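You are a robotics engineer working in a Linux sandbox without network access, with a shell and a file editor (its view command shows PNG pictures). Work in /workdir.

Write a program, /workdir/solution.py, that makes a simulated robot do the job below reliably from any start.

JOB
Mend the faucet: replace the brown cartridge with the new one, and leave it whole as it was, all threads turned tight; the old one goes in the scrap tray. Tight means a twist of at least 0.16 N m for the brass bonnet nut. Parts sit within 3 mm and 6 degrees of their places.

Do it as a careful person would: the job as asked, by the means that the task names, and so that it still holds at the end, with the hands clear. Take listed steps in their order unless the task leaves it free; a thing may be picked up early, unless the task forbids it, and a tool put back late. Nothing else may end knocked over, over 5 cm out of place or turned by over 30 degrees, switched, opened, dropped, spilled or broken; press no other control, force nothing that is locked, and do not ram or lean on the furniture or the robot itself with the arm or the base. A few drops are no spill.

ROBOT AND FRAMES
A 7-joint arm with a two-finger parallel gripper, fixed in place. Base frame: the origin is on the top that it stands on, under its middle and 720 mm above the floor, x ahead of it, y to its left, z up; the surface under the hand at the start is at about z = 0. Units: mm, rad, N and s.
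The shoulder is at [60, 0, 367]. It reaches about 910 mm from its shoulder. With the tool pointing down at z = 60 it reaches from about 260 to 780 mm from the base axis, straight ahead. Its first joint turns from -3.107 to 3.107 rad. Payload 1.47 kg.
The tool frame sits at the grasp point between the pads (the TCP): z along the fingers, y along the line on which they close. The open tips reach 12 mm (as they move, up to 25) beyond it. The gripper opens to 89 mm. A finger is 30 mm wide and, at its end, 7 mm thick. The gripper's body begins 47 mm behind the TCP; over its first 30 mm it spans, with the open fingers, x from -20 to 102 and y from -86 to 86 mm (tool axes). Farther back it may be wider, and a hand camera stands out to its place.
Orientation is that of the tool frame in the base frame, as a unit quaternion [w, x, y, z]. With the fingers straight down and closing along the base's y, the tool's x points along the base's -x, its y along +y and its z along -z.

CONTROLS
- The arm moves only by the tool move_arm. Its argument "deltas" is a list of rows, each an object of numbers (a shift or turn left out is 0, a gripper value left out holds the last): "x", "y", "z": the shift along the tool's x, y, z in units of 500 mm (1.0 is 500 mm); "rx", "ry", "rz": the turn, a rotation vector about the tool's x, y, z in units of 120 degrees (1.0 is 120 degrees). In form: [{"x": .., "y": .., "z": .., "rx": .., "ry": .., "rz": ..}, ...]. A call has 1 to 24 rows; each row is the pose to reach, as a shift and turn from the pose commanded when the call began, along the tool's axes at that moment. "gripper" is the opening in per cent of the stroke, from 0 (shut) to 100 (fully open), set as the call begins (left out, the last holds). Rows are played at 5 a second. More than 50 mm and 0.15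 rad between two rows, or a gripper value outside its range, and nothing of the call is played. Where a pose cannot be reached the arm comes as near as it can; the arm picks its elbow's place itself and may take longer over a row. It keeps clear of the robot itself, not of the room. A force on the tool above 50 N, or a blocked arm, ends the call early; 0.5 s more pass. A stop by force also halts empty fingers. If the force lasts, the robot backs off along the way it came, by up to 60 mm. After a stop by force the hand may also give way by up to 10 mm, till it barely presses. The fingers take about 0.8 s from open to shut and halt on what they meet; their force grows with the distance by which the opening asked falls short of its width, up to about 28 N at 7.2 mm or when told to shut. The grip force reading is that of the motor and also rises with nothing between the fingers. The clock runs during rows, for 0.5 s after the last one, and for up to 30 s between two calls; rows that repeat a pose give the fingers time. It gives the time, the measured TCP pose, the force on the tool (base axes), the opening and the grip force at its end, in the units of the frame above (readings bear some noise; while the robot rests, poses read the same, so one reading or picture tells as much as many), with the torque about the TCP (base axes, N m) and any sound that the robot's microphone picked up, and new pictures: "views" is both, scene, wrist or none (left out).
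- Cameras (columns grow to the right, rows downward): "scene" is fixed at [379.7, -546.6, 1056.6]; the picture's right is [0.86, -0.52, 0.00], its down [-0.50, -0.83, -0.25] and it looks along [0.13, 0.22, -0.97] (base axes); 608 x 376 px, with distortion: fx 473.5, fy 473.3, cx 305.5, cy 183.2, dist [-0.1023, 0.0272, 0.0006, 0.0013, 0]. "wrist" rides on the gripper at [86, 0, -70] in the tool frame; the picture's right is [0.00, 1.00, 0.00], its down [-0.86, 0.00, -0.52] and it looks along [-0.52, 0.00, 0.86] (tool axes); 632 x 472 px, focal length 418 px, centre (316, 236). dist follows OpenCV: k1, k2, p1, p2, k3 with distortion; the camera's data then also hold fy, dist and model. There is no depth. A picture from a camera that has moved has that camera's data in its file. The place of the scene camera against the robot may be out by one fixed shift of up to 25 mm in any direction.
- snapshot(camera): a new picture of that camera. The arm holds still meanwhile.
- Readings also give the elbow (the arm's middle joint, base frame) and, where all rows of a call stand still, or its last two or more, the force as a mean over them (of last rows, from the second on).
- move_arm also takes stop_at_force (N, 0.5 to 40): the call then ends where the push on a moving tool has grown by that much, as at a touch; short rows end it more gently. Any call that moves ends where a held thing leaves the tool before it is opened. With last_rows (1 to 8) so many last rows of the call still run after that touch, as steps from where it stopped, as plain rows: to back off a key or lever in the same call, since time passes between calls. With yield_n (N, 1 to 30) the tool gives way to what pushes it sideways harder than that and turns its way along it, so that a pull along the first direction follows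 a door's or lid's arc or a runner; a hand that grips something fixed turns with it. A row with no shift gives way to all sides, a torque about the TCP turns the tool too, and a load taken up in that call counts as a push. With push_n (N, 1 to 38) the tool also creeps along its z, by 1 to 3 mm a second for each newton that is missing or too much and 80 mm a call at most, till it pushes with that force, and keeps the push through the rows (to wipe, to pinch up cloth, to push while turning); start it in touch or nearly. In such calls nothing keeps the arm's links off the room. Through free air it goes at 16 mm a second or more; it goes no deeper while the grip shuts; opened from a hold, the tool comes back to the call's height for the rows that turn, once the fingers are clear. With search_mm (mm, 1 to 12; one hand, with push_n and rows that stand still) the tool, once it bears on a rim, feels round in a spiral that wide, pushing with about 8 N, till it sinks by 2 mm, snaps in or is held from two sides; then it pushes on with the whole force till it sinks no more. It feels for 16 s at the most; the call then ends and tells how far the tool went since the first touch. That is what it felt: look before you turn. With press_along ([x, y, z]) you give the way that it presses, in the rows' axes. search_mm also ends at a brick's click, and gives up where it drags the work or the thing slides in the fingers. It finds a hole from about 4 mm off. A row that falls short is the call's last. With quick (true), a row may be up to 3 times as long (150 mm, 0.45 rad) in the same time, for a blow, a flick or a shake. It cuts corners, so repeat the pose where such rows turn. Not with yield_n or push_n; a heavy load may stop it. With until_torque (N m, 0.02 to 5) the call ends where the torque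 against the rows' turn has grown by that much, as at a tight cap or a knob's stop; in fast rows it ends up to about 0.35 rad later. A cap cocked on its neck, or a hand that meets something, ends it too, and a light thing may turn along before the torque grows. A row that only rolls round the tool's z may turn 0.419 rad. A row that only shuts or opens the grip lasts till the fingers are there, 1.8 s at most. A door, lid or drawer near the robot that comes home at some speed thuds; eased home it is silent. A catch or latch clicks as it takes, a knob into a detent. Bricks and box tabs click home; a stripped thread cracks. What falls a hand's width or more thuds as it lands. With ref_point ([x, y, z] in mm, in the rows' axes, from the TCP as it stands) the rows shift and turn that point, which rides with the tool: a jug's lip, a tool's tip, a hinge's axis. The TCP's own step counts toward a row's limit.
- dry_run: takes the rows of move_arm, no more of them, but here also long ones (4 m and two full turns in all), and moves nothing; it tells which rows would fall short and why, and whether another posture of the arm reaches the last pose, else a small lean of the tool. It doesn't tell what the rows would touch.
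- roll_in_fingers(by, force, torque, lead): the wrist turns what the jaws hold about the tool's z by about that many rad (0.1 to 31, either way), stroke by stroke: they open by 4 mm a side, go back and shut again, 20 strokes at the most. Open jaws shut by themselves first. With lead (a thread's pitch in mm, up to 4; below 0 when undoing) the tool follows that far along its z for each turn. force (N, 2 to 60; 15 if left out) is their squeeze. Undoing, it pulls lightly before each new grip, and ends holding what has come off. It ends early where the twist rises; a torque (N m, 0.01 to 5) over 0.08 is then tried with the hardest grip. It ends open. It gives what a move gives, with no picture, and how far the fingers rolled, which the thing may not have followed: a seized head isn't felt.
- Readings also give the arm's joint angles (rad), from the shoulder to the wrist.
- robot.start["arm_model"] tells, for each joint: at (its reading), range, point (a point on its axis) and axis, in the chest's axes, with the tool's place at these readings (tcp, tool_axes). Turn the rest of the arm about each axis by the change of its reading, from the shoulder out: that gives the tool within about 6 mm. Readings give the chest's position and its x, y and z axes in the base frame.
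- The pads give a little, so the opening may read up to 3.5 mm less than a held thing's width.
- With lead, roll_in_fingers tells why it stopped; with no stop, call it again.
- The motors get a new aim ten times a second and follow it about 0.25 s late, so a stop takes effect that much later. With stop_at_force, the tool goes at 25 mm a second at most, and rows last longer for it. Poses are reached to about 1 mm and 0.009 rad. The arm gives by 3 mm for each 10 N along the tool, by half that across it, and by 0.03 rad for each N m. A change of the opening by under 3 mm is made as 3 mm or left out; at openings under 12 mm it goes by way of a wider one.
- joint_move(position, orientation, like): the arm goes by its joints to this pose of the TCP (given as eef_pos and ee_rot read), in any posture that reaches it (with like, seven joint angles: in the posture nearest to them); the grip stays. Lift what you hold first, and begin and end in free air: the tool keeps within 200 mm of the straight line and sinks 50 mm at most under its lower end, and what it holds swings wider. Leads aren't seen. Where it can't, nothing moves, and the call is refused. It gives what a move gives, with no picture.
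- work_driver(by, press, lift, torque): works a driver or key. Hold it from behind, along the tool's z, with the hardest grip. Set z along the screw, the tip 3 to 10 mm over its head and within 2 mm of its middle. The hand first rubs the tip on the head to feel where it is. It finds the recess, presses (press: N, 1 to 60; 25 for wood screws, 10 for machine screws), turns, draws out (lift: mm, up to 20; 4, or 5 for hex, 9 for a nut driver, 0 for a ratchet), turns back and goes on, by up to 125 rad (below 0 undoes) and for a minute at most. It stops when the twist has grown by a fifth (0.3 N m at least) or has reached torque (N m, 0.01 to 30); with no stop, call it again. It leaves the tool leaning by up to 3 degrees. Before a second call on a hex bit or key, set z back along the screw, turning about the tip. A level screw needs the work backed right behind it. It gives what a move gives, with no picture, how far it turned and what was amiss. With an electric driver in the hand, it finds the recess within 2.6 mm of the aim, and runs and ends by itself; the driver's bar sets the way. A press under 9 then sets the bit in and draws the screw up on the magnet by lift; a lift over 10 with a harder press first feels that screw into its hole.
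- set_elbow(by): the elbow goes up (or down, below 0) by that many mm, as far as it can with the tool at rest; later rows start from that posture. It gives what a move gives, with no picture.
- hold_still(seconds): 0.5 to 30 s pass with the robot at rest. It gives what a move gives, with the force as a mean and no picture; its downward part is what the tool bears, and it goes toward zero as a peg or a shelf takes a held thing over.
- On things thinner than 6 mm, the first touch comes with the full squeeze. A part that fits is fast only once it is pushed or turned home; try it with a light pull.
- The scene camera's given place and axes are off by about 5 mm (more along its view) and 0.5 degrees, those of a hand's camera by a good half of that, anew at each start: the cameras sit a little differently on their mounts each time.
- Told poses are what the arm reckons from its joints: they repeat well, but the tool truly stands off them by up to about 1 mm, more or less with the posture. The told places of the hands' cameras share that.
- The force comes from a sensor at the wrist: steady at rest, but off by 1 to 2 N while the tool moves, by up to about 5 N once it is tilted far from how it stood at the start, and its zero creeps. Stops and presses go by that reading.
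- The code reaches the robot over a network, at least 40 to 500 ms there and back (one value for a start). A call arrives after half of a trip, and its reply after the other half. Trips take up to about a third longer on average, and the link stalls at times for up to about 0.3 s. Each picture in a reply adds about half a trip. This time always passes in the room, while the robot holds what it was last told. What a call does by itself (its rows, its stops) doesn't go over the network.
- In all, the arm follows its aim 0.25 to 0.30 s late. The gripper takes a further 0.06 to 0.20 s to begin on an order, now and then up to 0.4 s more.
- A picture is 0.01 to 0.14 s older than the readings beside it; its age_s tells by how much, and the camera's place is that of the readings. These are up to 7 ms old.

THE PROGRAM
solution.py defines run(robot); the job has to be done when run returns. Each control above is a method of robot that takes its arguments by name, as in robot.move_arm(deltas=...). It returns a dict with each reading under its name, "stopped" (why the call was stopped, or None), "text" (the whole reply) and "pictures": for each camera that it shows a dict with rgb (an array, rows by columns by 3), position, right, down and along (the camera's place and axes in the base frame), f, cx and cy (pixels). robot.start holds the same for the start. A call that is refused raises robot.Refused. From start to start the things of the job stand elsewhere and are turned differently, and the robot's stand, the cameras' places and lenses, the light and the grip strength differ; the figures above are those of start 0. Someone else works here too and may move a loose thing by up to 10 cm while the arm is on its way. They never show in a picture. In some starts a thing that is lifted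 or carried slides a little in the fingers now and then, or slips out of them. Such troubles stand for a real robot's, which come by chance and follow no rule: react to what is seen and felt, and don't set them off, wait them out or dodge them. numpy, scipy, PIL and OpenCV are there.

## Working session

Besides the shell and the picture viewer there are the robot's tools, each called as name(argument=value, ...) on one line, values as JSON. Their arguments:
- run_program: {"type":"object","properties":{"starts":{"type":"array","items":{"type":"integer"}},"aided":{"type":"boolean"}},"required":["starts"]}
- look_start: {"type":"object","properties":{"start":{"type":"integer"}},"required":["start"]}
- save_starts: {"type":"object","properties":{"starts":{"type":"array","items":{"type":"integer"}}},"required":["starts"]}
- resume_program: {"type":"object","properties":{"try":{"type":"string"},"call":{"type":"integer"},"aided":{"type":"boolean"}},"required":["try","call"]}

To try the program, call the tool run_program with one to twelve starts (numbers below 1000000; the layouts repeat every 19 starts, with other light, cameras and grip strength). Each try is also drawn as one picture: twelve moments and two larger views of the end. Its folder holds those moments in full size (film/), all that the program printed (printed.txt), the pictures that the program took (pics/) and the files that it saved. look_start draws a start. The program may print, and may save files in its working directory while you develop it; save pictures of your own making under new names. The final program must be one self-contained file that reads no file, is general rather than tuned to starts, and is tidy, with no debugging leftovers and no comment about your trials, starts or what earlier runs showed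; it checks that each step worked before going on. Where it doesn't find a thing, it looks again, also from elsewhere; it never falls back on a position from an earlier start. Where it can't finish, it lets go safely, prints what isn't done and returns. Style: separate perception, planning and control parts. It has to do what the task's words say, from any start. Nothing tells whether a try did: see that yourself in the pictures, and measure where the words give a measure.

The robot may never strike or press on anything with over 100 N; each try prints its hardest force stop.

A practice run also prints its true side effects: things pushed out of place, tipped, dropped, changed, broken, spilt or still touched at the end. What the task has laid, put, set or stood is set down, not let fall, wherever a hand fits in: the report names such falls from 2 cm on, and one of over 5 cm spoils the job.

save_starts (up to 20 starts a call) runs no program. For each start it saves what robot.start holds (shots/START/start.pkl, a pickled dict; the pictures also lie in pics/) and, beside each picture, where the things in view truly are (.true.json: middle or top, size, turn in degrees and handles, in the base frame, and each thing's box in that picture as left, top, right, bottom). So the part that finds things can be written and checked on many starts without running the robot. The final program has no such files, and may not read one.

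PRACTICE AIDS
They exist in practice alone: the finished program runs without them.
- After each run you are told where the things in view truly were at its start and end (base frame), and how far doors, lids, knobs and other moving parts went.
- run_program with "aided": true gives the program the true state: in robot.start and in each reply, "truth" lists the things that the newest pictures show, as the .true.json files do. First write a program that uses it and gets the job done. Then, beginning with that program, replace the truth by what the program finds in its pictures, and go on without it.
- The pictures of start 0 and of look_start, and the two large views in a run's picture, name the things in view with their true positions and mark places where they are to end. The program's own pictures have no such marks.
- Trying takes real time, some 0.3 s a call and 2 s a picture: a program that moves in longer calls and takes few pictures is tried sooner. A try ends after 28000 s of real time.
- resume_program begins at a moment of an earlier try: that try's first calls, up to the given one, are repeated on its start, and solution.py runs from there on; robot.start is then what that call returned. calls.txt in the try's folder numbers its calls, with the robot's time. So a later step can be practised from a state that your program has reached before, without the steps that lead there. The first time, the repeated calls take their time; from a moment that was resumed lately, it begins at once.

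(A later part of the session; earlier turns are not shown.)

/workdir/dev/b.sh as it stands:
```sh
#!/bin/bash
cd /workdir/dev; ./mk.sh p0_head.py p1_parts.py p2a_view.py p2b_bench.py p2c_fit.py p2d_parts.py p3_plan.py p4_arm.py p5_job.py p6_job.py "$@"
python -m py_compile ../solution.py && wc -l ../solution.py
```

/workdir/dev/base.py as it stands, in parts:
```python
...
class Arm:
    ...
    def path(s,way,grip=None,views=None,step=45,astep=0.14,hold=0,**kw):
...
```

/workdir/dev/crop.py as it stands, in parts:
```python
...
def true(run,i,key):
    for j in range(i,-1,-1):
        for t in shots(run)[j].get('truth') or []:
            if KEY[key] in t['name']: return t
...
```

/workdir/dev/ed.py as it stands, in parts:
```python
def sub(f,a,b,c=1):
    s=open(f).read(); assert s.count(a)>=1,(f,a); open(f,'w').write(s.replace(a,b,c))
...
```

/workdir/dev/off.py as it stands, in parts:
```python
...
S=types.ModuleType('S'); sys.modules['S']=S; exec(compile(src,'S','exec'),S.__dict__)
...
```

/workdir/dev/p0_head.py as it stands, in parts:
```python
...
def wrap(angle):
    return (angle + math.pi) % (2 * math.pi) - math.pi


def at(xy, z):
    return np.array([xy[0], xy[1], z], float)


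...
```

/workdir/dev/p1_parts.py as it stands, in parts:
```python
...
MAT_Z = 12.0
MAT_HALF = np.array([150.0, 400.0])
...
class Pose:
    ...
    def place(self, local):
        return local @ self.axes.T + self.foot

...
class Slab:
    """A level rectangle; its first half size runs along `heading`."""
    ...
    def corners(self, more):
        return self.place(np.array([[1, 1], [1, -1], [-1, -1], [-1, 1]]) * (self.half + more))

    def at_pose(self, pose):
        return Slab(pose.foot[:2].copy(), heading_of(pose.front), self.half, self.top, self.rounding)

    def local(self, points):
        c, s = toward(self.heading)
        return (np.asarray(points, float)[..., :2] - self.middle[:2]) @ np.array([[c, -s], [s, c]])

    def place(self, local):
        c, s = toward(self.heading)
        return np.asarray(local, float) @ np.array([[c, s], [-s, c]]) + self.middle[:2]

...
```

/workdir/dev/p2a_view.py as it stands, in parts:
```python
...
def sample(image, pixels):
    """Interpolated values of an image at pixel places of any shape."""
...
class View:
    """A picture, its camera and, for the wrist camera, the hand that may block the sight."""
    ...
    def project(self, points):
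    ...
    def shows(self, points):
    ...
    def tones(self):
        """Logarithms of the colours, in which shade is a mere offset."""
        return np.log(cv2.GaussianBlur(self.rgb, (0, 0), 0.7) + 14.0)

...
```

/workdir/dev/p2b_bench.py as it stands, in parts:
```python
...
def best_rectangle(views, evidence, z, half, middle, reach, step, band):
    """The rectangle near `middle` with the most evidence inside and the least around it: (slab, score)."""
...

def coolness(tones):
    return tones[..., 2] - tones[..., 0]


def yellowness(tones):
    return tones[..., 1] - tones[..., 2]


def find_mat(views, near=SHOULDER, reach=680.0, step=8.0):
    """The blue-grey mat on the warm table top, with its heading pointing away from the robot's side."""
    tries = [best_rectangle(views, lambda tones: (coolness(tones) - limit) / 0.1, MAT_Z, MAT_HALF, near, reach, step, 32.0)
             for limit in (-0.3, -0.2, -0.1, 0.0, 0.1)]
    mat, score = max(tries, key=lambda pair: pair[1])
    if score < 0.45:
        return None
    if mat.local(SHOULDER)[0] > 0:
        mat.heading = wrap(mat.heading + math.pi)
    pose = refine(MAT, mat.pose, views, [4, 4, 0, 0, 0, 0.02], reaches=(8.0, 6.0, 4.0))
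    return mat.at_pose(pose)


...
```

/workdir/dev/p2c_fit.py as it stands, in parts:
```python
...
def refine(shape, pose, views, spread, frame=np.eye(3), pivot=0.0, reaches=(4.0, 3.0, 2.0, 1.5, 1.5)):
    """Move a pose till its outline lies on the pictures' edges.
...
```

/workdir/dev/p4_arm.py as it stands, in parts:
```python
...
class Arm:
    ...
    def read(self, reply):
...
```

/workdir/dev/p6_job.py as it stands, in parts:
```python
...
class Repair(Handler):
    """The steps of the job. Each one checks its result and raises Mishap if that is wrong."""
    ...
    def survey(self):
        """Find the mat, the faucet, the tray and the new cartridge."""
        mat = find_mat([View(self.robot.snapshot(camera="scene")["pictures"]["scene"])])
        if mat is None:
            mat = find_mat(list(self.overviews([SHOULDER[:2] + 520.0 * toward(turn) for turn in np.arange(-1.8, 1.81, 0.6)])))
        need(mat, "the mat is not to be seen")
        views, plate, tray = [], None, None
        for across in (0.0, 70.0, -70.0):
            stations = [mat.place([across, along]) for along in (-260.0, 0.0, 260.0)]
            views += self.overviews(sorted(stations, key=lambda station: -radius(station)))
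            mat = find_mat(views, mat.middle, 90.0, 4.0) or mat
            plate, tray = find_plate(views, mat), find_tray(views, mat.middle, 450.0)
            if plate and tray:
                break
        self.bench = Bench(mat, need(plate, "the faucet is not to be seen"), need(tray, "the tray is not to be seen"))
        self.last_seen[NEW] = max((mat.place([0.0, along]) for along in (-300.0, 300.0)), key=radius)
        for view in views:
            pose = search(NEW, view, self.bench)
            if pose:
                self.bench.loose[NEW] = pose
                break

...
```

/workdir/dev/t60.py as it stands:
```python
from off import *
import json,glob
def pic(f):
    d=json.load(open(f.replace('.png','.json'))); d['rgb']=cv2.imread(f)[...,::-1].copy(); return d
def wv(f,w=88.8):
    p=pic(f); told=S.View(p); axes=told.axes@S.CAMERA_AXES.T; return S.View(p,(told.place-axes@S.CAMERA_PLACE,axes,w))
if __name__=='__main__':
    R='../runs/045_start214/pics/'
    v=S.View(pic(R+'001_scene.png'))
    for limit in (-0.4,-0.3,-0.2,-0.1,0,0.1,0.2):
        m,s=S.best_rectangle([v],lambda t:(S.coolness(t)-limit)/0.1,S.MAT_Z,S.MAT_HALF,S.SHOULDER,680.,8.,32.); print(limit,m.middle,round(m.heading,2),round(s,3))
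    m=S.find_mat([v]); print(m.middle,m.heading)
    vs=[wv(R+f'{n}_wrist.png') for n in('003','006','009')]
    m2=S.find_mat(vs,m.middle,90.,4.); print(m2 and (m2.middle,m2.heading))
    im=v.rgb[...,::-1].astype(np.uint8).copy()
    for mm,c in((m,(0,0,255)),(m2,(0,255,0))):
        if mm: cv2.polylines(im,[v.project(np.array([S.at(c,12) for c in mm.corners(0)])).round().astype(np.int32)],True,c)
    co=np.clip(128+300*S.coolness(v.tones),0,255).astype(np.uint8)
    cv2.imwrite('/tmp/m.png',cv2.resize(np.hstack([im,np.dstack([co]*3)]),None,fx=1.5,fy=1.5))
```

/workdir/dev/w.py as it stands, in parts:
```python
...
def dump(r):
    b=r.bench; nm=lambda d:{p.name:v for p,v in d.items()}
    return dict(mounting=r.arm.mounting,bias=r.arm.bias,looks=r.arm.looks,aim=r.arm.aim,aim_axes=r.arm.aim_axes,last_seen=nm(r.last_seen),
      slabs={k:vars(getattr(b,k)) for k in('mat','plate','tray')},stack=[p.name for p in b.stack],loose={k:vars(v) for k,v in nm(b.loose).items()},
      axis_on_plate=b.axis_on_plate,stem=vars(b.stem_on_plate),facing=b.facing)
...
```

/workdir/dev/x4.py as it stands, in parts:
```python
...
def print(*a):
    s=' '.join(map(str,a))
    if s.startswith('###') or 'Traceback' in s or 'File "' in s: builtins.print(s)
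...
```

View /tmp/m.png

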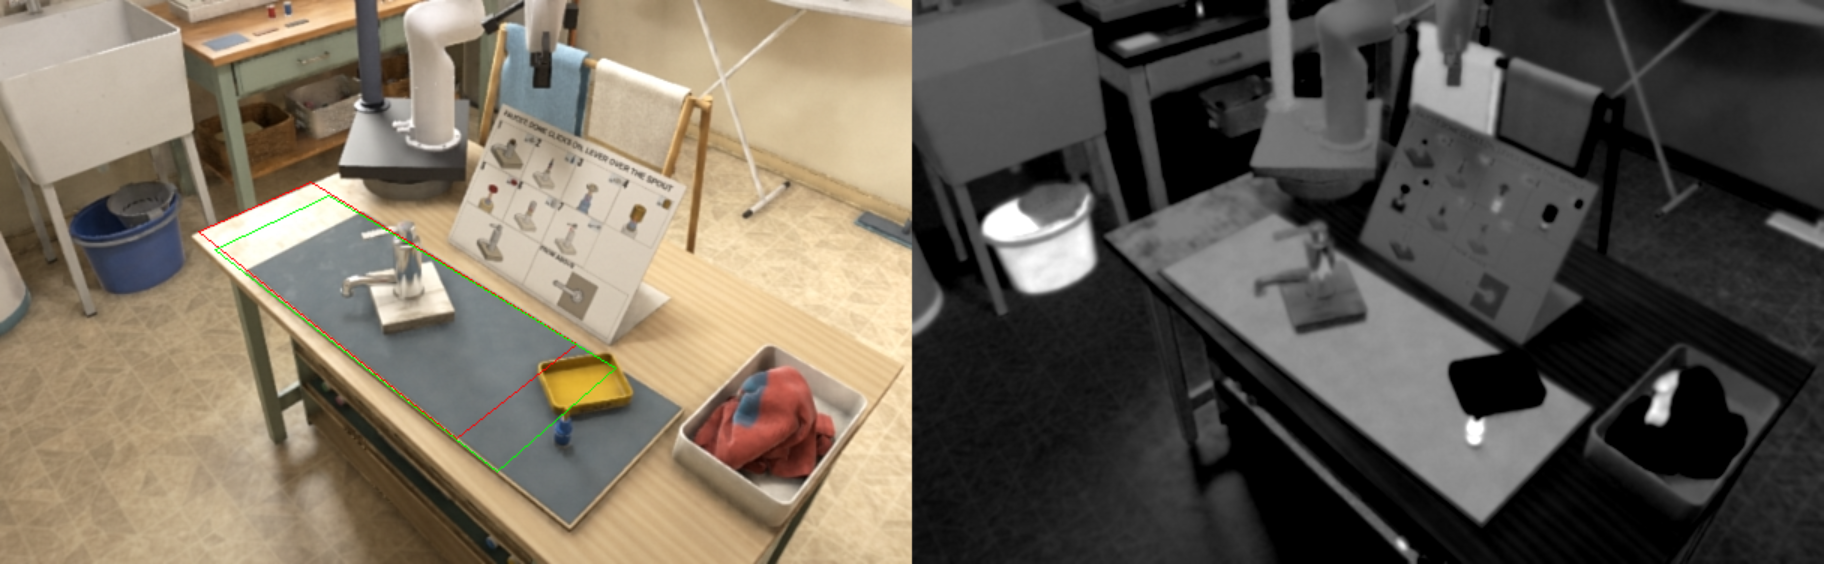

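save_starts(starts=[5000,5001,5002,5003,5004,5005,5006,5007,5008,5009,5010,5011,5012,5013,5014,5015,5016,5017,5018,5019])

```text
shots/5000: start.pkl, pics/000_scene.true.json, pics/000_wrist.true.json
shots/5001: start.pkl, pics/000_scene.true.json, pics/000_wrist.true.json
shots/5002: start.pkl, pics/000_scene.true.json, pics/000_wrist.true.json
shots/5003: start.pkl, pics/000_scene.true.json, pics/000_wrist.true.json
shots/5004: start.pkl, pics/000_scene.true.json, pics/000_wrist.true.json
shots/5005: start.pkl, pics/000_scene.true.json, pics/000_wrist.true.json
shots/5006: start.pkl, pics/000_scene.true.json, pics/000_wrist.true.json
shots/5007: start.pkl, pics/000_scene.true.json, pics/000_wrist.true.json
start 5008: the simulator could not run this start; take another
shots/5009: start.pkl, pics/000_scene.true.json, pics/000_wrist.true.json
shots/5010: start.pkl, pics/000_scene.true.json, pics/000_wrist.true.json
shots/5011: start.pkl, pics/000_scene.true.json, pics/000_wrist.true.json
shots/5012: start.pkl, pics/000_scene.true.json, pics/000_wrist.true.json
shots/5013: start.pkl, pics/000_scene.true.json, pics/000_wrist.true.json
shots/5014: start.pkl, pics/000_scene.true.json, pics/000_wrist.true.json
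shots/5015: start.pkl, pics/000_scene.true.json, pics/000_wrist.true.json
shots/5016: start.pkl, pics/000_scene.true.json, pics/000_wrist.true.json
shots/5017: start.pkl, pics/000_scene.true.json, pics/000_wrist.true.json
shots/5018: start.pkl, pics/000_scene.true.json, pics/000_wrist.true.json
shots/5019: start.pkl, pics/000_scene.true.json, pics/000_wrist.true.json
```

save_starts(starts=[5020,5021,5022,5023,5024,5025,5026,5027,5028,5029,5030,5031,5032,5033,5034,5035,5036,5037,5038,5039])

```text
shots/5020: start.pkl, pics/000_scene.true.json, pics/000_wrist.true.json
shots/5021: start.pkl, pics/000_scene.true.json, pics/000_wrist.true.json
shots/5022: start.pkl, pics/000_scene.true.json, pics/000_wrist.true.json
shots/5023: start.pkl, pics/000_scene.true.json, pics/000_wrist.true.json
shots/5024: start.pkl, pics/000_scene.true.json, pics/000_wrist.true.json
shots/5025: start.pkl, pics/000_scene.true.json, pics/000_wrist.true.json
shots/5026: start.pkl, pics/000_scene.true.json, pics/000_wrist.true.json
start 5027: the simulator could not run this start; take another
shots/5028: start.pkl, pics/000_scene.true.json, pics/000_wrist.true.json
shots/5029: start.pkl, pics/000_scene.true.json, pics/000_wrist.true.json
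shots/5030: start.pkl, pics/000_scene.true.json, pics/000_wrist.true.json
shots/5031: start.pkl, pics/000_scene.true.json, pics/000_wrist.true.json
shots/5032: start.pkl, pics/000_scene.true.json, pics/000_wrist.true.json
shots/5033: start.pkl, pics/000_scene.true.json, pics/000_wrist.true.json
shots/5034: start.pkl, pics/000_scene.true.json, pics/000_wrist.true.json
shots/5035: start.pkl, pics/000_scene.true.json, pics/000_wrist.true.json
shots/5036: start.pkl, pics/000_scene.true.json, pics/000_wrist.true.json
shots/5037: start.pkl, pics/000_scene.true.json, pics/000_wrist.true.json
shots/5038: start.pkl, pics/000_scene.true.json, pics/000_wrist.true.json
shots/5039: start.pkl, pics/000_scene.true.json, pics/000_wrist.true.json
```

save_starts(starts=[5040,5041,5042,5043,5044,5045,5046,5047,5048,5049,5050,5051,5052,5053,5054,5055,5056,5057,5058,5059])

```text
shots/5040: start.pkl, pics/000_scene.true.json, pics/000_wrist.true.json
shots/5041: start.pkl, pics/000_scene.true.json, pics/000_wrist.true.json
shots/5042: start.pkl, pics/000_scene.true.json, pics/000_wrist.true.json
shots/5043: start.pkl, pics/000_scene.true.json, pics/000_wrist.true.json
shots/5044: start.pkl, pics/000_scene.true.json, pics/000_wrist.true.json
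shots/5045: start.pkl, pics/000_scene.true.json, pics/000_wrist.true.json
shots/5046: start.pkl, pics/000_scene.true.json, pics/000_wrist.true.json
shots/5047: start.pkl, pics/000_scene.true.json, pics/000_wrist.true.json
shots/5048: start.pkl, pics/000_scene.true.json, pics/000_wrist.true.json
shots/5049: start.pkl, pics/000_scene.true.json, pics/000_wrist.true.json
shots/5050: start.pkl, pics/000_scene.true.json, pics/000_wrist.true.json
shots/5051: start.pkl, pics/000_scene.true.json, pics/000_wrist.true.json
shots/5052: start.pkl, pics/000_scene.true.json, pics/000_wrist.true.json
shots/5053: start.pkl, pics/000_scene.true.json, pics/000_wrist.true.json
shots/5054: start.pkl, pics/000_scene.true.json, pics/000_wrist.true.json
shots/5055: start.pkl, pics/000_scene.true.json, pics/000_wrist.true.json
shots/5056: start.pkl, pics/000_scene.true.json, pics/000_wrist.true.json
shots/5057: start.pkl, pics/000_scene.true.json, pics/000_wrist.true.json
shots/5058: start.pkl, pics/000_scene.true.json, pics/000_wrist.true.json
shots/5059: start.pkl, pics/000_scene.true.json, pics/000_wrist.true.json
```

save_starts(starts=[5060,5061,5062,5063,5064,5065,5066,5067,5068,5069,5070,5071,5072,5073,5074,5075,5076,5077,5078,5079])

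```text
shots/5060: start.pkl, pics/000_scene.true.json, pics/000_wrist.true.json
shots/5061: start.pkl, pics/000_scene.true.json, pics/000_wrist.true.json
shots/5062: start.pkl, pics/000_scene.true.json, pics/000_wrist.true.json
shots/5063: start.pkl, pics/000_scene.true.json, pics/000_wrist.true.json
shots/5064: start.pkl, pics/000_scene.true.json, pics/000_wrist.true.json
shots/5065: start.pkl, pics/000_scene.true.json, pics/000_wrist.true.json
shots/5066: start.pkl, pics/000_scene.true.json, pics/000_wrist.true.json
shots/5067: start.pkl, pics/000_scene.true.json, pics/000_wrist.true.json
shots/5068: start.pkl, pics/000_scene.true.json, pics/000_wrist.true.json
shots/5069: start.pkl, pics/000_scene.true.json, pics/000_wrist.true.json
shots/5070: start.pkl, pics/000_scene.true.json, pics/000_wrist.true.json
shots/5071: start.pkl, pics/000_scene.true.json, pics/000_wrist.true.json
shots/5072: start.pkl, pics/000_scene.true.json, pics/000_wrist.true.json
shots/5073: start.pkl, pics/000_scene.true.json, pics/000_wrist.true.json
shots/5074: start.pkl, pics/000_scene.true.json, pics/000_wrist.true.json
shots/5075: start.pkl, pics/000_scene.true.json, pics/000_wrist.true.json
shots/5076: start.pkl, pics/000_scene.true.json, pics/000_wrist.true.json
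shots/5077: start.pkl, pics/000_scene.true.json, pics/000_wrist.true.json
shots/5078: start.pkl, pics/000_scene.true.json, pics/000_wrist.true.json
shots/5079: start.pkl, pics/000_scene.true.json, pics/000_wrist.true.json
```

save_starts(starts=[5080,5081,5082,5083,5084,5085,5086,5087,5088,5089,5090,5091,5092,5093,5094,5095,5096,5097,214,210])

```text
shots/5080: start.pkl, pics/000_scene.true.json, pics/000_wrist.true.json
shots/5081: start.pkl, pics/000_scene.true.json, pics/000_wrist.true.json
shots/5082: start.pkl, pics/000_scene.true.json, pics/000_wrist.true.json
shots/5083: start.pkl, pics/000_scene.true.json, pics/000_wrist.true.json
shots/5084: start.pkl, pics/000_scene.true.json, pics/000_wrist.true.json
shots/5085: start.pkl, pics/000_scene.true.json, pics/000_wrist.true.json
shots/5086: start.pkl, pics/000_scene.true.json, pics/000_wrist.true.json
shots/5087: start.pkl, pics/000_scene.true.json, pics/000_wrist.true.json
shots/5088: start.pkl, pics/000_scene.true.json, pics/000_wrist.true.json
shots/5089: start.pkl, pics/000_scene.true.json, pics/000_wrist.true.json
shots/5090: start.pkl, pics/000_scene.true.json, pics/000_wrist.true.json
shots/5091: start.pkl, pics/000_scene.true.json, pics/000_wrist.true.json
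shots/5092: start.pkl, pics/000_scene.true.json, pics/000_wrist.true.json
shots/5093: start.pkl, pics/000_scene.true.json, pics/000_wrist.true.json
shots/5094: start.pkl, pics/000_scene.true.json, pics/000_wrist.true.json
shots/5095: start.pkl, pics/000_scene.true.json, pics/000_wrist.true.json
shots/5096: start.pkl, pics/000_scene.true.json, pics/000_wrist.true.json
shots/5097: start.pkl, pics/000_scene.true.json, pics/000_wrist.true.json
shots/214: start.pkl, pics/000_scene.true.json, pics/000_wrist.true.json
shots/210: start.pkl, pics/000_scene.true.json, pics/000_wrist.true.json
```

```bash
cd /workdir; ls shots | wc -l; ls shots/214 shots/214/pics; cat shots/214/pics/*scene.true.json | head -c 2500; nproc
```

```text
117
shots/214:
pics
start.pkl

shots/214/pics:
000_scene.json
000_scene.png
000_scene.true.json
000_wrist.json
000_wrist.png
000_wrist.true.json
{"time_s": 0.0, "things": [{"name": "faucet body", "centre": [18.0, -479.0, 62.0], "size": [150.0, 185.0, 99.0], "yaw": -71.0, "tilt": 0, "foot_top_z": [12.0, 111.0], "box": [227, 174, 303, 223]}, {"name": "new cartridge", "centre": [299.0, -783.0, 52.0], "size": [25.0, 25.0, 79.0], "yaw": -54.0, "tilt": 0, "foot_top_z": [12.0, 91.0], "box": [369, 270, 381, 300]}, {"name": "chrome faucet lever", "centre": [16.0, -480.0, 169.0], "size": [32.0, 91.0, 23.0], "yaw": -71.0, "tilt": 5, "foot_top_z": [154.0, 185.0], "box": [241, 147, 277, 161]}, {"name": "chrome dome cover", "centre": [44.0, -470.0, 127.0], "size": [50.0, 50.0, 56.0], "yaw": -71.0, "tilt": 0, "foot_top_z": [99.0, 156.0], "box": [262, 157, 281, 182]}, {"name": "scrap tray", "top": [342.0, -673.0, 16.0], "size": [120.0, 90.0], "yaw": 14.0}, {"name": "leaflet", "centre": [319.0, -345.0, 133.0], "size": [420.0, 193.0, 265.0], "yaw": -45.0, "tilt": 0, "foot_top_z":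 [0.0, 265.0], "box": [298, 69, 458, 231]}, {"name": "white guest towel", "centre": [505.0, -39.0, 176.0], "corners": [[594.0, -105.0, 254.0], [439.0, 49.0, 252.0], [418.0, 29.0, 253.0], [573.0, -126.0, 251.0]], "top_z": 281.0, "own_corners": [[419.0, 31.0, 60.0], [574.0, -122.0, 59.0], [592.0, -107.0, 88.0], [436.0, 45.0, 88.0]], "lies_open": 0.11, "box": [391, 39, 463, 117]}]}2
```

```bash
cd /workdir/dev; cat > t61.py <<'E'
from t60 import *
import os
from multiprocessing import Pool
def load(n):
    v=S.View(pic(f'../shots/{n}/pics/000_scene.png')); T={t['name']:t for t in json.load(open(f'../shots/{n}/pics/000_scene.true.json'))['things']}
    return v,T
def one(n):
    cv2.setNumThreads(1)
    v,T=load(n); m=S.find_mat([v]); L=T.get('leaflet')
    if m is None or L is None: return n,None
    h=math.radians(L['yaw']); d=m.middle-L['centre'][:2]; c,s=math.cos(h),math.sin(h)
    return n,(round(c*d[0]+s*d[1]),round(-s*d[0]+c*d[1]),round(math.degrees(S.wrap(m.heading-h))),*m.middle.round(),round(m.heading,3))
NS=sorted((int(n) for n in os.listdir('../shots') if n.isdigit()),key=lambda n:(n%19,n))
if __name__=='__main__':
    r=Pool(2).map(one,NS); pickle.dump(r,open('/tmp/mats.pkl','wb'))
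    for k in range(19): print(k,' '.join(f"{n}:{x and x[:3]}".replace(' ','') for n,x in r if n%19==k))
E
time python t61.py
```

```text
0 0:None 5016:None 5035:(-36,-266,-92) 5054:None 5073:None 5092:(-25,-267,-92)
1 1:None 210:None 5017:None 5036:(6,-272,-89) 5055:None 5074:(9,-266,-90) 5093:None
2 2:(9,-272,-90) 5018:None 5037:(22,-296,-91) 5056:(-2,-284,-90) 5075:None 5094:(-11,-280,-90)
3 3:(3,-274,-90) 5000:(-15,-287,-90) 5019:(-20,-266,-90) 5038:None 5057:(4,-280,-90) 5076:(-5,-268,-90) 5095:(-4,-269,-90)
4 4:(-9,-258,-91) 5001:(-9,-273,-91) 5020:None 5039:None 5058:(-7,-261,-90) 5077:None 5096:None
5 5:(14,-289,-88) 214:(-238,-297,-88) 5002:(-49,-284,-88) 5021:(-7,-288,-88) 5040:None 5059:None 5078:(-14,-298,-88) 5097:(-7,-293,-87)
6 6:None 5003:(1,-265,-90) 5022:(-14,-258,-89) 5041:(-10,-268,-90) 5060:(-10,-276,-90) 5079:(-27,-266,-90)
7 7:None 5004:None 5023:None 5042:None 5061:(-28,-260,-90) 5080:(-36,-261,-90)
8 8:(-5,-281,-90) 5005:None 5024:None 5043:(-13,-285,-89) 5062:(-17,-269,-90) 5081:None
9 9:(4,-270,-91) 5006:(1,-257,-91) 5025:(1,-253,-91) 5044:(-3,-261,-91) 5063:None 5082:None
10 10:None 5007:None 5026:(-6,-273,-91) 5045:None 5064:(-1,-275,-91) 5083:None
11 11:None 5046:(-5,-277,-89) 5065:(-40,-265,-90) 5084:(-16,-273,-91)
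12 12:(5,-265,-90) 5009:(8,-268,-90) 5028:(-8,-267,-90) 5047:(11,-275,-90) 5066:None 5085:(-29,-273,-90)
13 13:None 5010:(-55,-269,-91) 5029:(-42,-272,-91) 5048:(-47,-263,-91) 5067:(-34,-272,-91) 5086:(-50,-270,-91)
14 14:(-10,-263,-89) 5011:(-17,-275,-90) 5030:(-21,-268,-90) 5049:(-15,-271,-90) 5068:(-21,-274,-90) 5087:(-31,-274,-90)
15 15:None 5012:(6,-275,-91) 5031:None 5050:(3,-267,-91) 5069:None 5088:(-13,-266,-91)
16 16:(-36,-293,-87) 5013:None 5032:None 5051:None 5070:(-36,-272,-87) 5089:None
17 17:None 5014:(-7,-265,-90) 5033:(-6,-256,-90) 5052:(-12,-257,-89) 5071:None 5090:(-6,-260,-90)
18 18:(-93,-284,-88) 5015:(-51,-280,-89) 5034:None 5053:(-63,-281,-89) 5072:None 5091:None
real	0m27.187s
user	0m49.886s
sys	0m2.459s
```

```bash
cd /workdir/dev; cat > t61.py <<'E'
from t60 import *
import os
from multiprocessing import Pool
def load(n):
    v=S.View(pic(f'../shots/{n}/pics/000_scene.png')); T={t['name']:t for t in json.load(open(f'../shots/{n}/pics/000_scene.true.json'))['things']}
    return v,T
def one(n):
    cv2.setNumThreads(1)
    v,T=load(n); m=S.find_mat([v]); F=T.get('faucet body')
    return n,m and (*(m.middle).round().astype(int).tolist(),round(math.degrees(m.heading))),F and (*F['centre'][:2],F['yaw'])
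NS=sorted((int(n) for n in os.listdir('../shots') if n.isdigit()),key=lambda n:(n%19,n))
if __name__=='__main__':
    r=Pool(2).map(one,NS); pickle.dump(r,open('/tmp/mats.pkl','wb'))
    for k in range(19): print(k,{f for n,x,f in r if n%19==k},' '.join(f"{n}:{x}".replace(' ','') for n,x,f in r if n%19==k))
E
time python t61.py
```

```text
0 {(355.0, -315.0, 0.0)} 0:(440,-301,-91) 5016:(438,-308,-90) 5035:(430,-298,-90) 5054:(445,-300,-91) 5073:(452,-288,-91) 5092:(442,-299,-90)
1 {(218.0, -298.0, 12.0)} 1:(453,-285,-89) 210:(472,-294,-89) 5017:(489,-300,-89) 5036:(476,-290,-89) 5055:(483,-281,-89) 5074:(479,-284,-90) 5093:(477,-290,-90)
2 {(209.0, -315.0, -17.0)} 2:(444,-300,-90) 5018:(450,-307,-90) 5037:(457,-324,-91) 5056:(433,-312,-90) 5075:(422,-305,-90) 5094:(424,-308,-90)
3 {(133.0, -508.0, -36.0)} 3:(128,-541,-135) 5000:(106,-537,-135) 5019:(116,-519,-135) 5038:(129,-536,-135) 5057:(125,-545,-135) 5076:(127,-531,-135) 5095:(127,-533,-135)
4 {(351.0, -327.0, -38.0)} 4:(461,-287,-90) 5001:(461,-302,-90) 5020:(471,-291,-90) 5039:(470,-287,-90) 5058:(463,-290,-89) 5077:(471,-289,-90) 5096:(456,-293,-89)
5 {(18.0, -479.0, -71.0)} 5:(125,-559,-133) 214:(-60,-386,-133) 5002:(84,-511,-133) 5021:(111,-543,-133) 5040:(111,-544,-132) 5059:(105,-550,-132) 5078:(99,-546,-133) 5097:(107,-548,-132)
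6 {(43.0, -405.0, -42.0)} 6:(111,-532,-135) 5003:(132,-533,-135) 5022:(128,-518,-134) 5041:(124,-527,-135) 5060:(117,-533,-135) 5079:(112,-514,-135)
7 {(66.0, -453.0, -48.0)} 7:(103,-510,-135) 5004:(89,-496,-136) 5023:(98,-492,-135) 5042:(87,-489,-135) 5061:(92,-501,-135) 5080:(85,-497,-135)
8 {(15.0, -463.0, -19.0)} 8:(114,-541,-134) 5005:(110,-530,-133) 5024:(122,-539,-133) 5043:(105,-539,-133) 5062:(113,-525,-134) 5081:(113,-536,-133)
9 {(415.0, -348.0, 41.0)} 9:(467,-298,-90) 5006:(464,-285,-90) 5025:(464,-281,-90) 5044:(460,-289,-90) 5063:(462,-284,-90) 5082:(471,-277,-90)
10 {(57.0, -446.0, -55.0), (57.0, -446.0, -54.0)} 10:(125,-535,-136) 5007:(117,-537,-136) 5026:(122,-534,-136) 5045:(93,-506,-136) 5064:(124,-539,-136) 5083:(112,-539,-136)
11 {(224.0, -354.0, 23.0)} 11:(405,-296,-91) 5046:(413,-293,-90) 5065:(382,-283,-90) 5084:(410,-294,-91)
12 {(93.0, -480.0, -43.0)} 12:(130,-533,-135) 5009:(130,-538,-135) 5028:(120,-526,-135) 5047:(127,-545,-135) 5066:(133,-543,-135) 5085:(101,-515,-135)
13 {(426.0, -329.0, -25.0)} 13:(447,-289,-91) 5010:(437,-297,-90) 5029:(451,-300,-90) 5048:(446,-291,-90) 5067:(458,-300,-90) 5086:(443,-298,-90)
14 {(58.0, -491.0, -14.0)} 14:(127,-523,-134) 5011:(113,-528,-135) 5030:(115,-520,-135) 5049:(118,-526,-135) 5068:(110,-524,-135) 5087:(103,-517,-135)
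15 {(86.0, -542.0, -23.0)} 15:(132,-508,-136) 5012:(129,-544,-136) 5031:(130,-528,-135) 5050:(133,-535,-136) 5069:(122,-528,-136) 5088:(123,-524,-136)
16 {(-5.0, -503.0, -61.0)} 16:(87,-527,-132) 5013:(104,-519,-131) 5032:(96,-524,-132) 5051:(87,-513,-132) 5070:(101,-512,-132) 5089:(96,-535,-132)
17 {(-7.0, -500.0, -30.0)} 17:(120,-506,-135) 5014:(108,-515,-135) 5033:(115,-509,-135) 5052:(110,-506,-134) 5071:(112,-524,-135) 5090:(112,-512,-135)
18 {(330.0, 224.0, 136.0)} 18:(319,417,2) 5015:(315,459,1) 5034:(318,470,0) 5053:(316,447,1) 5072:(312,461,1) 5091:(313,475,1)
real	0m27.622s
user	0m51.214s
sys	0m2.312s
```

```bash
cd /workdir/dev; cat > t62.py <<'E'
from t61 import *
r=pickle.load(open('/tmp/mats.pkl','rb'))
ref={k:np.median([x for n,x,f in r if n%19==k],axis=0) for k in range(19)}
rows=[]
for n in NS:
    v,T=load(n); x=ref[n%19]; m=S.Slab(x[:2],math.radians(x[2]),S.MAT_HALF,12.)
    def med(pts):
        P=np.array([S.at(m.place(p),12) for p in pts]); P=P[v.shows(P)]
        return np.median(S.sample(v.tones,v.project(P)),axis=0) if len(P) else np.full(3,np.nan)
    near=np.sign(m.local(S.SHOULDER)[1])
    a=med([[x,y] for x in range(-100,101,25) for y in range(-330,331,30)])
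    b=med([[x,near*y] for x in range(-100,101,25) for y in range(450,500,10)])
    c=med([[x,-near*y] for x in range(-100,101,25) for y in range(445,470,10)])
    rows.append([n,a[0],a[2]-a[0],b[0],b[2]-b[0],c[0],c[2]-c[0]])
rows=np.array(rows); print(np.nanpercentile(rows[:,1:],[0,5,25,50,75,95,100],axis=0))
print(np.nanpercentile(np.c_[rows[:,3]-rows[:,1],rows[:,2]-rows[:,4],rows[:,5]-rows[:,1],rows[:,2]-rows[:,6]],[0,5,25,50,75,95,100],axis=0))
E
python t62.py
```

```text
[[ 4.38 -0.11  4.93 -0.49  4.75 -0.73]
 [ 4.63 -0.03  5.16 -0.42  4.98 -0.5 ]
 [ 4.71  0.02  5.35 -0.38  5.23 -0.44]
 [ 4.75  0.05  5.43 -0.33  5.3  -0.4 ]
 [ 4.8   0.09  5.5  -0.27  5.35 -0.36]
 [ 4.89  0.16  5.59 -0.07  5.43 -0.24]
 [ 4.92  0.22  5.59  0.    5.48 -0.1 ]]
[[0.31 0.05 0.14 0.17]
 [0.46 0.16 0.26 0.33]
 [0.63 0.34 0.51 0.44]
 [0.68 0.39 0.55 0.46]
 [0.72 0.42 0.58 0.47]
 [0.79 0.46 0.61 0.49]
 [0.91 0.51 0.63 0.8 ]]
```

```bash
cd /workdir/dev; cat > t63.py <<'E'
from t61 import *
def variant(views,kind,near=S.SHOULDER,reach=680.,step=8.):
    def ev(t,l):
        tray=(S.yellowness(t)-0.9)/0.1
        if kind==0: return np.maximum((t[...,2]-2*t[...,0]-l)/0.2,tray)
        if kind==1: return np.maximum(np.minimum((S.coolness(t)-l)/0.1,(5.2-t[...,0])/0.1),tray)
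        if kind==2: return np.maximum((t[...,2]-1.5*t[...,0]-l)/0.15,tray)
    L={0:(-5.5,-5.3,-5.1,-4.9,-4.7),1:(-0.3,-0.2,-0.1,0,0.1),2:(-2.9,-2.75,-2.6,-2.45,-2.3)}[kind]
    tries=[S.best_rectangle(views,lambda t:ev(t,l),S.MAT_Z,S.MAT_HALF,near,reach,step,32.) for l in L]
    i=int(np.argmax([t[1] for t in tries])); mat,score=tries[i]
    if mat.local(S.SHOULDER)[0]>0: mat.heading=S.wrap(mat.heading+math.pi)
    raw=mat.middle.copy()
    pose=S.refine(S.MAT,mat.pose,views,[4,4,0,0,0,0.02],reaches=(8.,6.,4.)); mat=mat.at_pose(pose)
    return [*mat.middle,math.degrees(mat.heading),score,i]
def two(n):
    cv2.setNumThreads(1)
    v,T=load(n); return [variant([v],k) for k in range(3)]
if __name__=='__main__':
    r=np.array(Pool(2).map(two,NS)); N=np.array(NS); pickle.dump(r,open('/tmp/mats2.pkl','wb'))
    for k in range(3):
        e=np.zeros((len(N),3))
        for l in range(19):
            x=r[N%19==l,k,:3]; m=np.median(x,axis=0); h=math.radians(m[2]); d=x-m
            e[N%19==l]=np.c_[d[:,:2]@[math.cos(h),math.sin(h)],d[:,:2]@[-math.sin(h),math.cos(h)],d[:,2]]
        print(k,np.percentile(abs(e),[50,90,100],axis=0).T.ravel(),'worst',N[abs(e[:,1]).argmax()],'score',np.percentile(r[:,k,3],[0,5,50]),np.bincount(r[:,k,4].astype(int)))
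    for l in range(19): print(l,np.median(r[N%19==l,0,:3],axis=0))
E
time python t63.py
```

```text
0 [ 3.26 10.14 17.72  4.27 15.96 61.79  0.17  0.47  0.85] worst 5 score [0.63 0.69 0.79] [ 0 22 66 26  3]
1 [ 3.26  9.73 17.72  4.11 15.97 61.17  0.19  0.48  0.85] worst 5 score [0.64 0.69 0.8 ] [30 51 27  9]
2 [ 3.25  9.67 17.72  4.56 16.32 43.28  0.18  0.47  0.85] worst 18 score [0.65 0.7  0.8 ] [ 7 47 46 17]
0 [ 440.65 -299.66  -90.48]
1 [ 477.24 -289.68  -89.13]
2 [ 441.68 -307.5   -90.3 ]
3 [ 126.7  -535.77 -135.11]
4 [ 462.65 -289.59  -89.62]
5 [ 105.76 -545.03 -132.64]
6 [ 120.44 -529.76 -134.94]
7 [  90.51 -496.22 -135.  ]
8 [ 112.72 -537.06 -133.42]
9 [ 463.89 -284.22  -89.84]
10 [ 119.7  -536.19 -135.83]
11 [ 407.22 -293.44  -90.19]
12 [ 128.5  -540.46 -134.93]
13 [ 446.45 -298.1   -90.43]
14 [ 114.41 -523.86 -134.76]
15 [ 130.05 -531.67 -135.98]
16 [  96.73 -521.68 -131.68]
17 [ 112.11 -510.96 -134.89]
18 [315.42 459.93   1.12]
real	1m14.946s
user	2m23.849s
sys	0m1.170s
```

```bash
cd /workdir/dev; cat > t64.py <<'E'
from t63 import *
r=pickle.load(open('/tmp/mats2.pkl','rb')); N=np.array(NS)
e=np.zeros(len(N))
for l in range(19):
    x=r[N%19==l,0,:3]; m=np.median(x,axis=0); h=math.radians(m[2]); e[N%19==l]=(x-m)[:,:2]@[-math.sin(h),math.cos(h)]
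ims=[]
for i in np.argsort(-abs(e))[:6]:
    v,T=load(NS[i]); im=v.rgb[...,::-1].astype(np.uint8).copy(); x=r[i,0]; mm=S.Slab(x[:2],math.radians(x[2]),S.MAT_HALF,12.)
    cv2.polylines(im,[v.project(np.array([S.at(c,12) for c in mm.corners(0)])).round().astype(np.int32)],True,(0,0,255))
    cv2.putText(im,f'{NS[i]} {e[i]:.0f}',(5,20),0,0.7,(0,0,255),2); ims.append(im)
cv2.imwrite('/tmp/m.png',np.vstack([np.hstack(ims[:3]),np.hstack(ims[3:])]))
E
python t64.py
```

```text
(no output)
```

View /tmp/m.png

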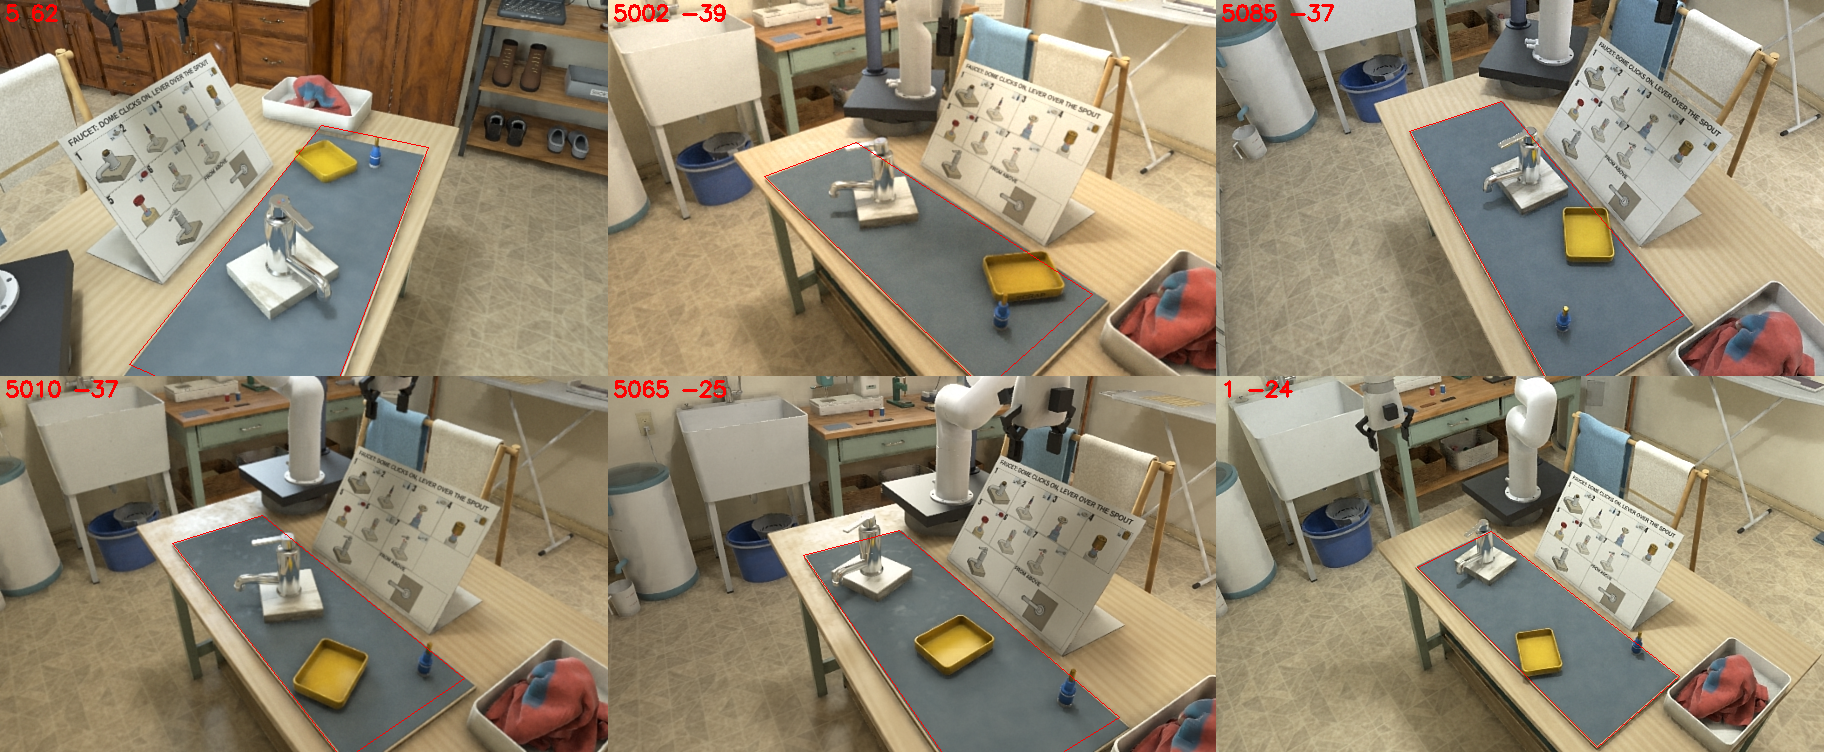

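```bash
cd /workdir/dev; cat > t65.py <<'E'
from t63 import *
runs={}
for d in sorted(glob.glob('../runs/0*_start*')):
    try: c=open(d+'/calls.txt').read().split('\n')
    except: continue
    if int(d.split('/')[-1][:3])>=25 and len(c)>8 and 'snapshot' in c[0] and os.path.exists(d+'/pics/001_scene.png'): runs[d.split('start')[-1]]=d
def three(d):
    cv2.setNumThreads(1)
    fs=sorted(glob.glob(d+'/pics/*_wrist.png'))[1:4]; vs=[wv(f) for f in fs]; v=S.View(pic(d+'/pics/001_scene.png'))
    m=S.find_mat([v]); o=S.find_mat(vs,m.middle,90.,4.)
    out=[[*o.middle,math.degrees(o.heading),0,0]]
    for k in (0,2): out.append(variant(vs,k,m.middle,260.,5.))
    return out
if __name__=='__main__':
    K=sorted(runs,key=lambda n:int(n)%19); r=np.array(Pool(2).map(three,[runs[k] for k in K]))
    for k,x in zip(K,r): print(k,int(k)%19,x[0,:3].round(1),(x[1]-x[0]).round(2),(x[2]-x[0]).round(2))
E
time python t65.py
```

```text
0 0 [ 442.8 -303.2  -90.3] [ 0.02 -0.    0.    0.8   2.  ] [-0.01  0.    0.    0.82  1.  ]
209 0 [ 445.6 -308.2  -90.7] [ 0.    0.02 -0.    0.81  3.  ] [ 0.    0.02 -0.    0.81  3.  ]
1 1 [ 469.  -291.9  -88.5] [-0.    0.   -0.    0.81  2.  ] [-0.    0.   -0.    0.82  2.  ]
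210 1 [ 468.7 -295.4  -88.8] [ 3.18  0.06 -0.01  0.82  1.  ] [-1.64 -0.04 -0.01  0.84  0.  ]
2 2 [ 447.4 -312.8  -90.1] [0.06 0.01 0.   0.8  2.  ] [0.06 0.01 0.   0.82 1.  ]
211 2 [ 446.6 -312.4  -90.7] [-0.98  0.65  0.17  0.79  2.  ] [-0.94  0.18  0.04  0.81  1.  ]
3 3 [ 125.6 -540.1 -135. ] [ 0.03  0.01 -0.01  0.81  2.  ] [ 0.03  0.01 -0.01  0.82  1.  ]
212 3 [ 126.4 -541.1 -134.8] [ 0.   -0.   -0.    0.79  2.  ] [ 0.  -0.  -0.   0.8  2. ]
4 4 [ 463.2 -295.4  -89.7] [8.56 0.03 0.01 0.81 2.  ] [8.56 0.03 0.01 0.82 1.  ]
213 4 [ 470.7 -292.8  -89.8] [ 0.07 -0.   -0.    0.81  3.  ] [ 0.07 -0.   -0.    0.81  2.  ]
5 5 [ 108.4 -545.2 -132.7] [ 0.   -0.   -0.    0.82  2.  ] [ 0.    0.   -0.    0.85  1.  ]
214 5 [  -0.3 -448.9 -132.1] [109.27 -98.91  -0.07   0.69   1.  ] [109.27 -98.91  -0.07   0.71   1.  ]
6 6 [ 125.7 -541.3 -135. ] [ 0.01 -0.   -0.    0.8   2.  ] [ 0.01 -0.   -0.    0.81  2.  ]
101 6 [ 125.4 -541.1 -134.5] [0.48 0.4  0.01 0.81 2.  ] [0.48 0.4  0.01 0.82 2.  ]
7 7 [  91.9 -500.1 -134.9] [ 0.04  0.02 -0.    0.78  2.  ] [ 0.04  0.02 -0.    0.78  2.  ]
102 7 [  91.2 -503.6 -134.9] [ 0.   -0.    0.    0.76  2.  ] [ 0.   -0.    0.    0.78  2.  ]
103 8 [ 113.9 -543.2 -133. ] [ 0.  -0.   0.   0.8  2. ] [ 0.   -0.   -0.    0.83  1.  ]
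9 9 [ 470.7 -292.5  -89.3] [2.7  1.14 0.03 0.77 2.  ] [3.09 0.11 0.01 0.79 2.  ]
104 9 [ 467.6 -289.8  -90.2] [ 3.46 -0.01  0.    0.8   3.  ] [ 3.46 -0.01  0.    0.81  3.  ]
10 10 [ 116.8 -534.  -135.8] [ 0.   -0.   -0.    0.77  2.  ] [ 0.   -0.   -0.    0.78  1.  ]
105 10 [ 110.3 -533.3 -135.9] [ 5.35 -5.51  0.01  0.82  2.  ] [ 5.35 -5.51  0.01  0.84  0.  ]
106 11 [ 419.2 -294.3  -89.5] [ 4.58  0.13 -0.01  0.8   2.  ] [2.97 0.1  0.01 0.83 2.  ]
13 13 [ 453.  -300.7  -90.2] [ 0.    0.01 -0.    0.83  3.  ] [ 0.    0.01 -0.    0.84  2.  ]
15 15 [ 127.9 -533.6 -135.6] [ 0.12  0.06 -0.02  0.82  2.  ] [ 0.08  0.07 -0.01  0.83  2.  ]
16 16 [  96.7 -523.  -131.7] [ 0.01  0.01 -0.    0.83  1.  ] [ 0.01  0.01 -0.    0.86  0.  ]
17 17 [ 112.2 -517.  -134.7] [ 0.01 -0.   -0.    0.78  2.  ] [ 0.01 -0.   -0.    0.79  1.  ]
18 18 [320.6 463.2   1.6] [-3.95 -0.1  -0.73  0.79  2.  ] [-3.95 -0.1  -0.73  0.82  2.  ]
real	0m51.321s
user	1m29.471s
sys	0m1.156s
```

```bash
cd /workdir/dev; cat > e_next.py <<'E'
from ed import *
sub('p2b_bench.py','''def coolness(tones):
    return tones[..., 2] - tones[..., 0]


def yellowness(tones):
    return tones[..., 1] - tones[..., 2]
''','''def slatiness(tones):
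    """High where a colour is both cool and dark."""
    return tones[..., 2] - 1.5 * tones[..., 0]


def yellowness(tones):
    return tones[..., 1] - tones[..., 2]
''')
sub('p2b_bench.py','''    """The blue-grey mat on the warm table top, with its heading pointing away from the robot's side."""
    tries = [best_rectangle(views, lambda tones: (coolness(tones) - limit) / 0.1, MAT_Z, MAT_HALF, near, reach, step, 32.0)
             for limit in (-0.3, -0.2, -0.1, 0.0, 0.1)]
''','''    """The blue-grey mat, with the tray on it, on the pale table top. Its heading points away from the robot's side."""
    tries = [best_rectangle(views, lambda tones: np.maximum((slatiness(tones) - limit) / 0.15, (yellowness(tones) - 0.9) / 0.1),
                            MAT_Z, MAT_HALF, near, reach, step, 32.0) for limit in np.arange(-3.05, -2.2, 0.15)]
''')
sub('p6_job.py','mat = find_mat(views, mat.middle, 90.0, 4.0) or mat','mat = find_mat(views, mat.middle, 260.0, 5.0) or mat')
E
cat ed.py; python e_next.py; grep -n coolness p*.py; cat > x9.py <<'E'

def _early(self,part): raise SystemError('enough')
Repair.lay_aside=_early
E
./b.sh w.py x9.py
```

```text
def sub(f,a,b,c=1):
    s=open(f).read(); assert s.count(a)>=1,(f,a); open(f,'w').write(s.replace(a,b,c))
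def between(f,a,b,new):
    s=open(f).read(); i=s.index(a); j=s.index(b,i) if b else len(s); open(f,'w').write(s[:i]+new+s[j:])
2197 ../solution.py
```

run_program(starts=[210], aided=true)

```text
start 210: the program ran to its end; ended at 184 s after 135 calls; force stops 0; side effects: none; picture: runs/051_start210/film.png
truly, at the start (base frame, mm): faucet body middle [218.0, -298.0, 62.0], turned 12.0 degrees; new cartridge middle [742.0, -166.0, 52.0], turned 132.0 degrees; chrome faucet lever middle [218.0, -300.0, 169.0], turned 12.0 degrees; chrome dome cover middle [212.0, -271.0, 127.0], turned 12.0 degrees; scrap tray top [588.0, -371.0, 16.0], turned 151.0 degrees
truly, at the end (base frame, mm): faucet body middle [218.0, -298.0, 62.0], turned 12.0 degrees; new cartridge middle [742.0, -166.0, 52.0], turned 132.0 degrees; chrome faucet lever middle [218.0, -300.0, 169.0], turned 12.0 degrees; chrome dome cover middle [212.0, -271.0, 127.0], turned 12.0 degrees; scrap tray top [588.0, -371.0, 16.0], turned 151.0 degrees; leaflet middle [470.0, -18.0, 133.0], turned 0.0 degrees; faucet parts board middle [468.0, -293.0, 6.0], turned 1.0 degrees
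calibrate: the arm fell short
calibrate: the arm fell short
calibrate: the arm fell short
calibrate: the arm fell short
calibrate: the arm fell short
calibrate: the arm fell short
calibrate: the arm fell short
calibrate: the arm fell short
calibrate: the arm fell short
calibrate: the arm fell short
calibrate: the arm fell short
calibrate: the arm fell short
Stopped (no try worked). Not done: measure the faucet's place; find the new cartridge; take the lever off; take the dome off; take the limit ring off; take the bonnet nut off; take the washer off; put the old cartridge in the tray; fit the new cartridge; fit the washer; fit the bonnet nut; fit the limit ring; fit the dome; fit the lever; see that the old cartridge is still in the tray.
```

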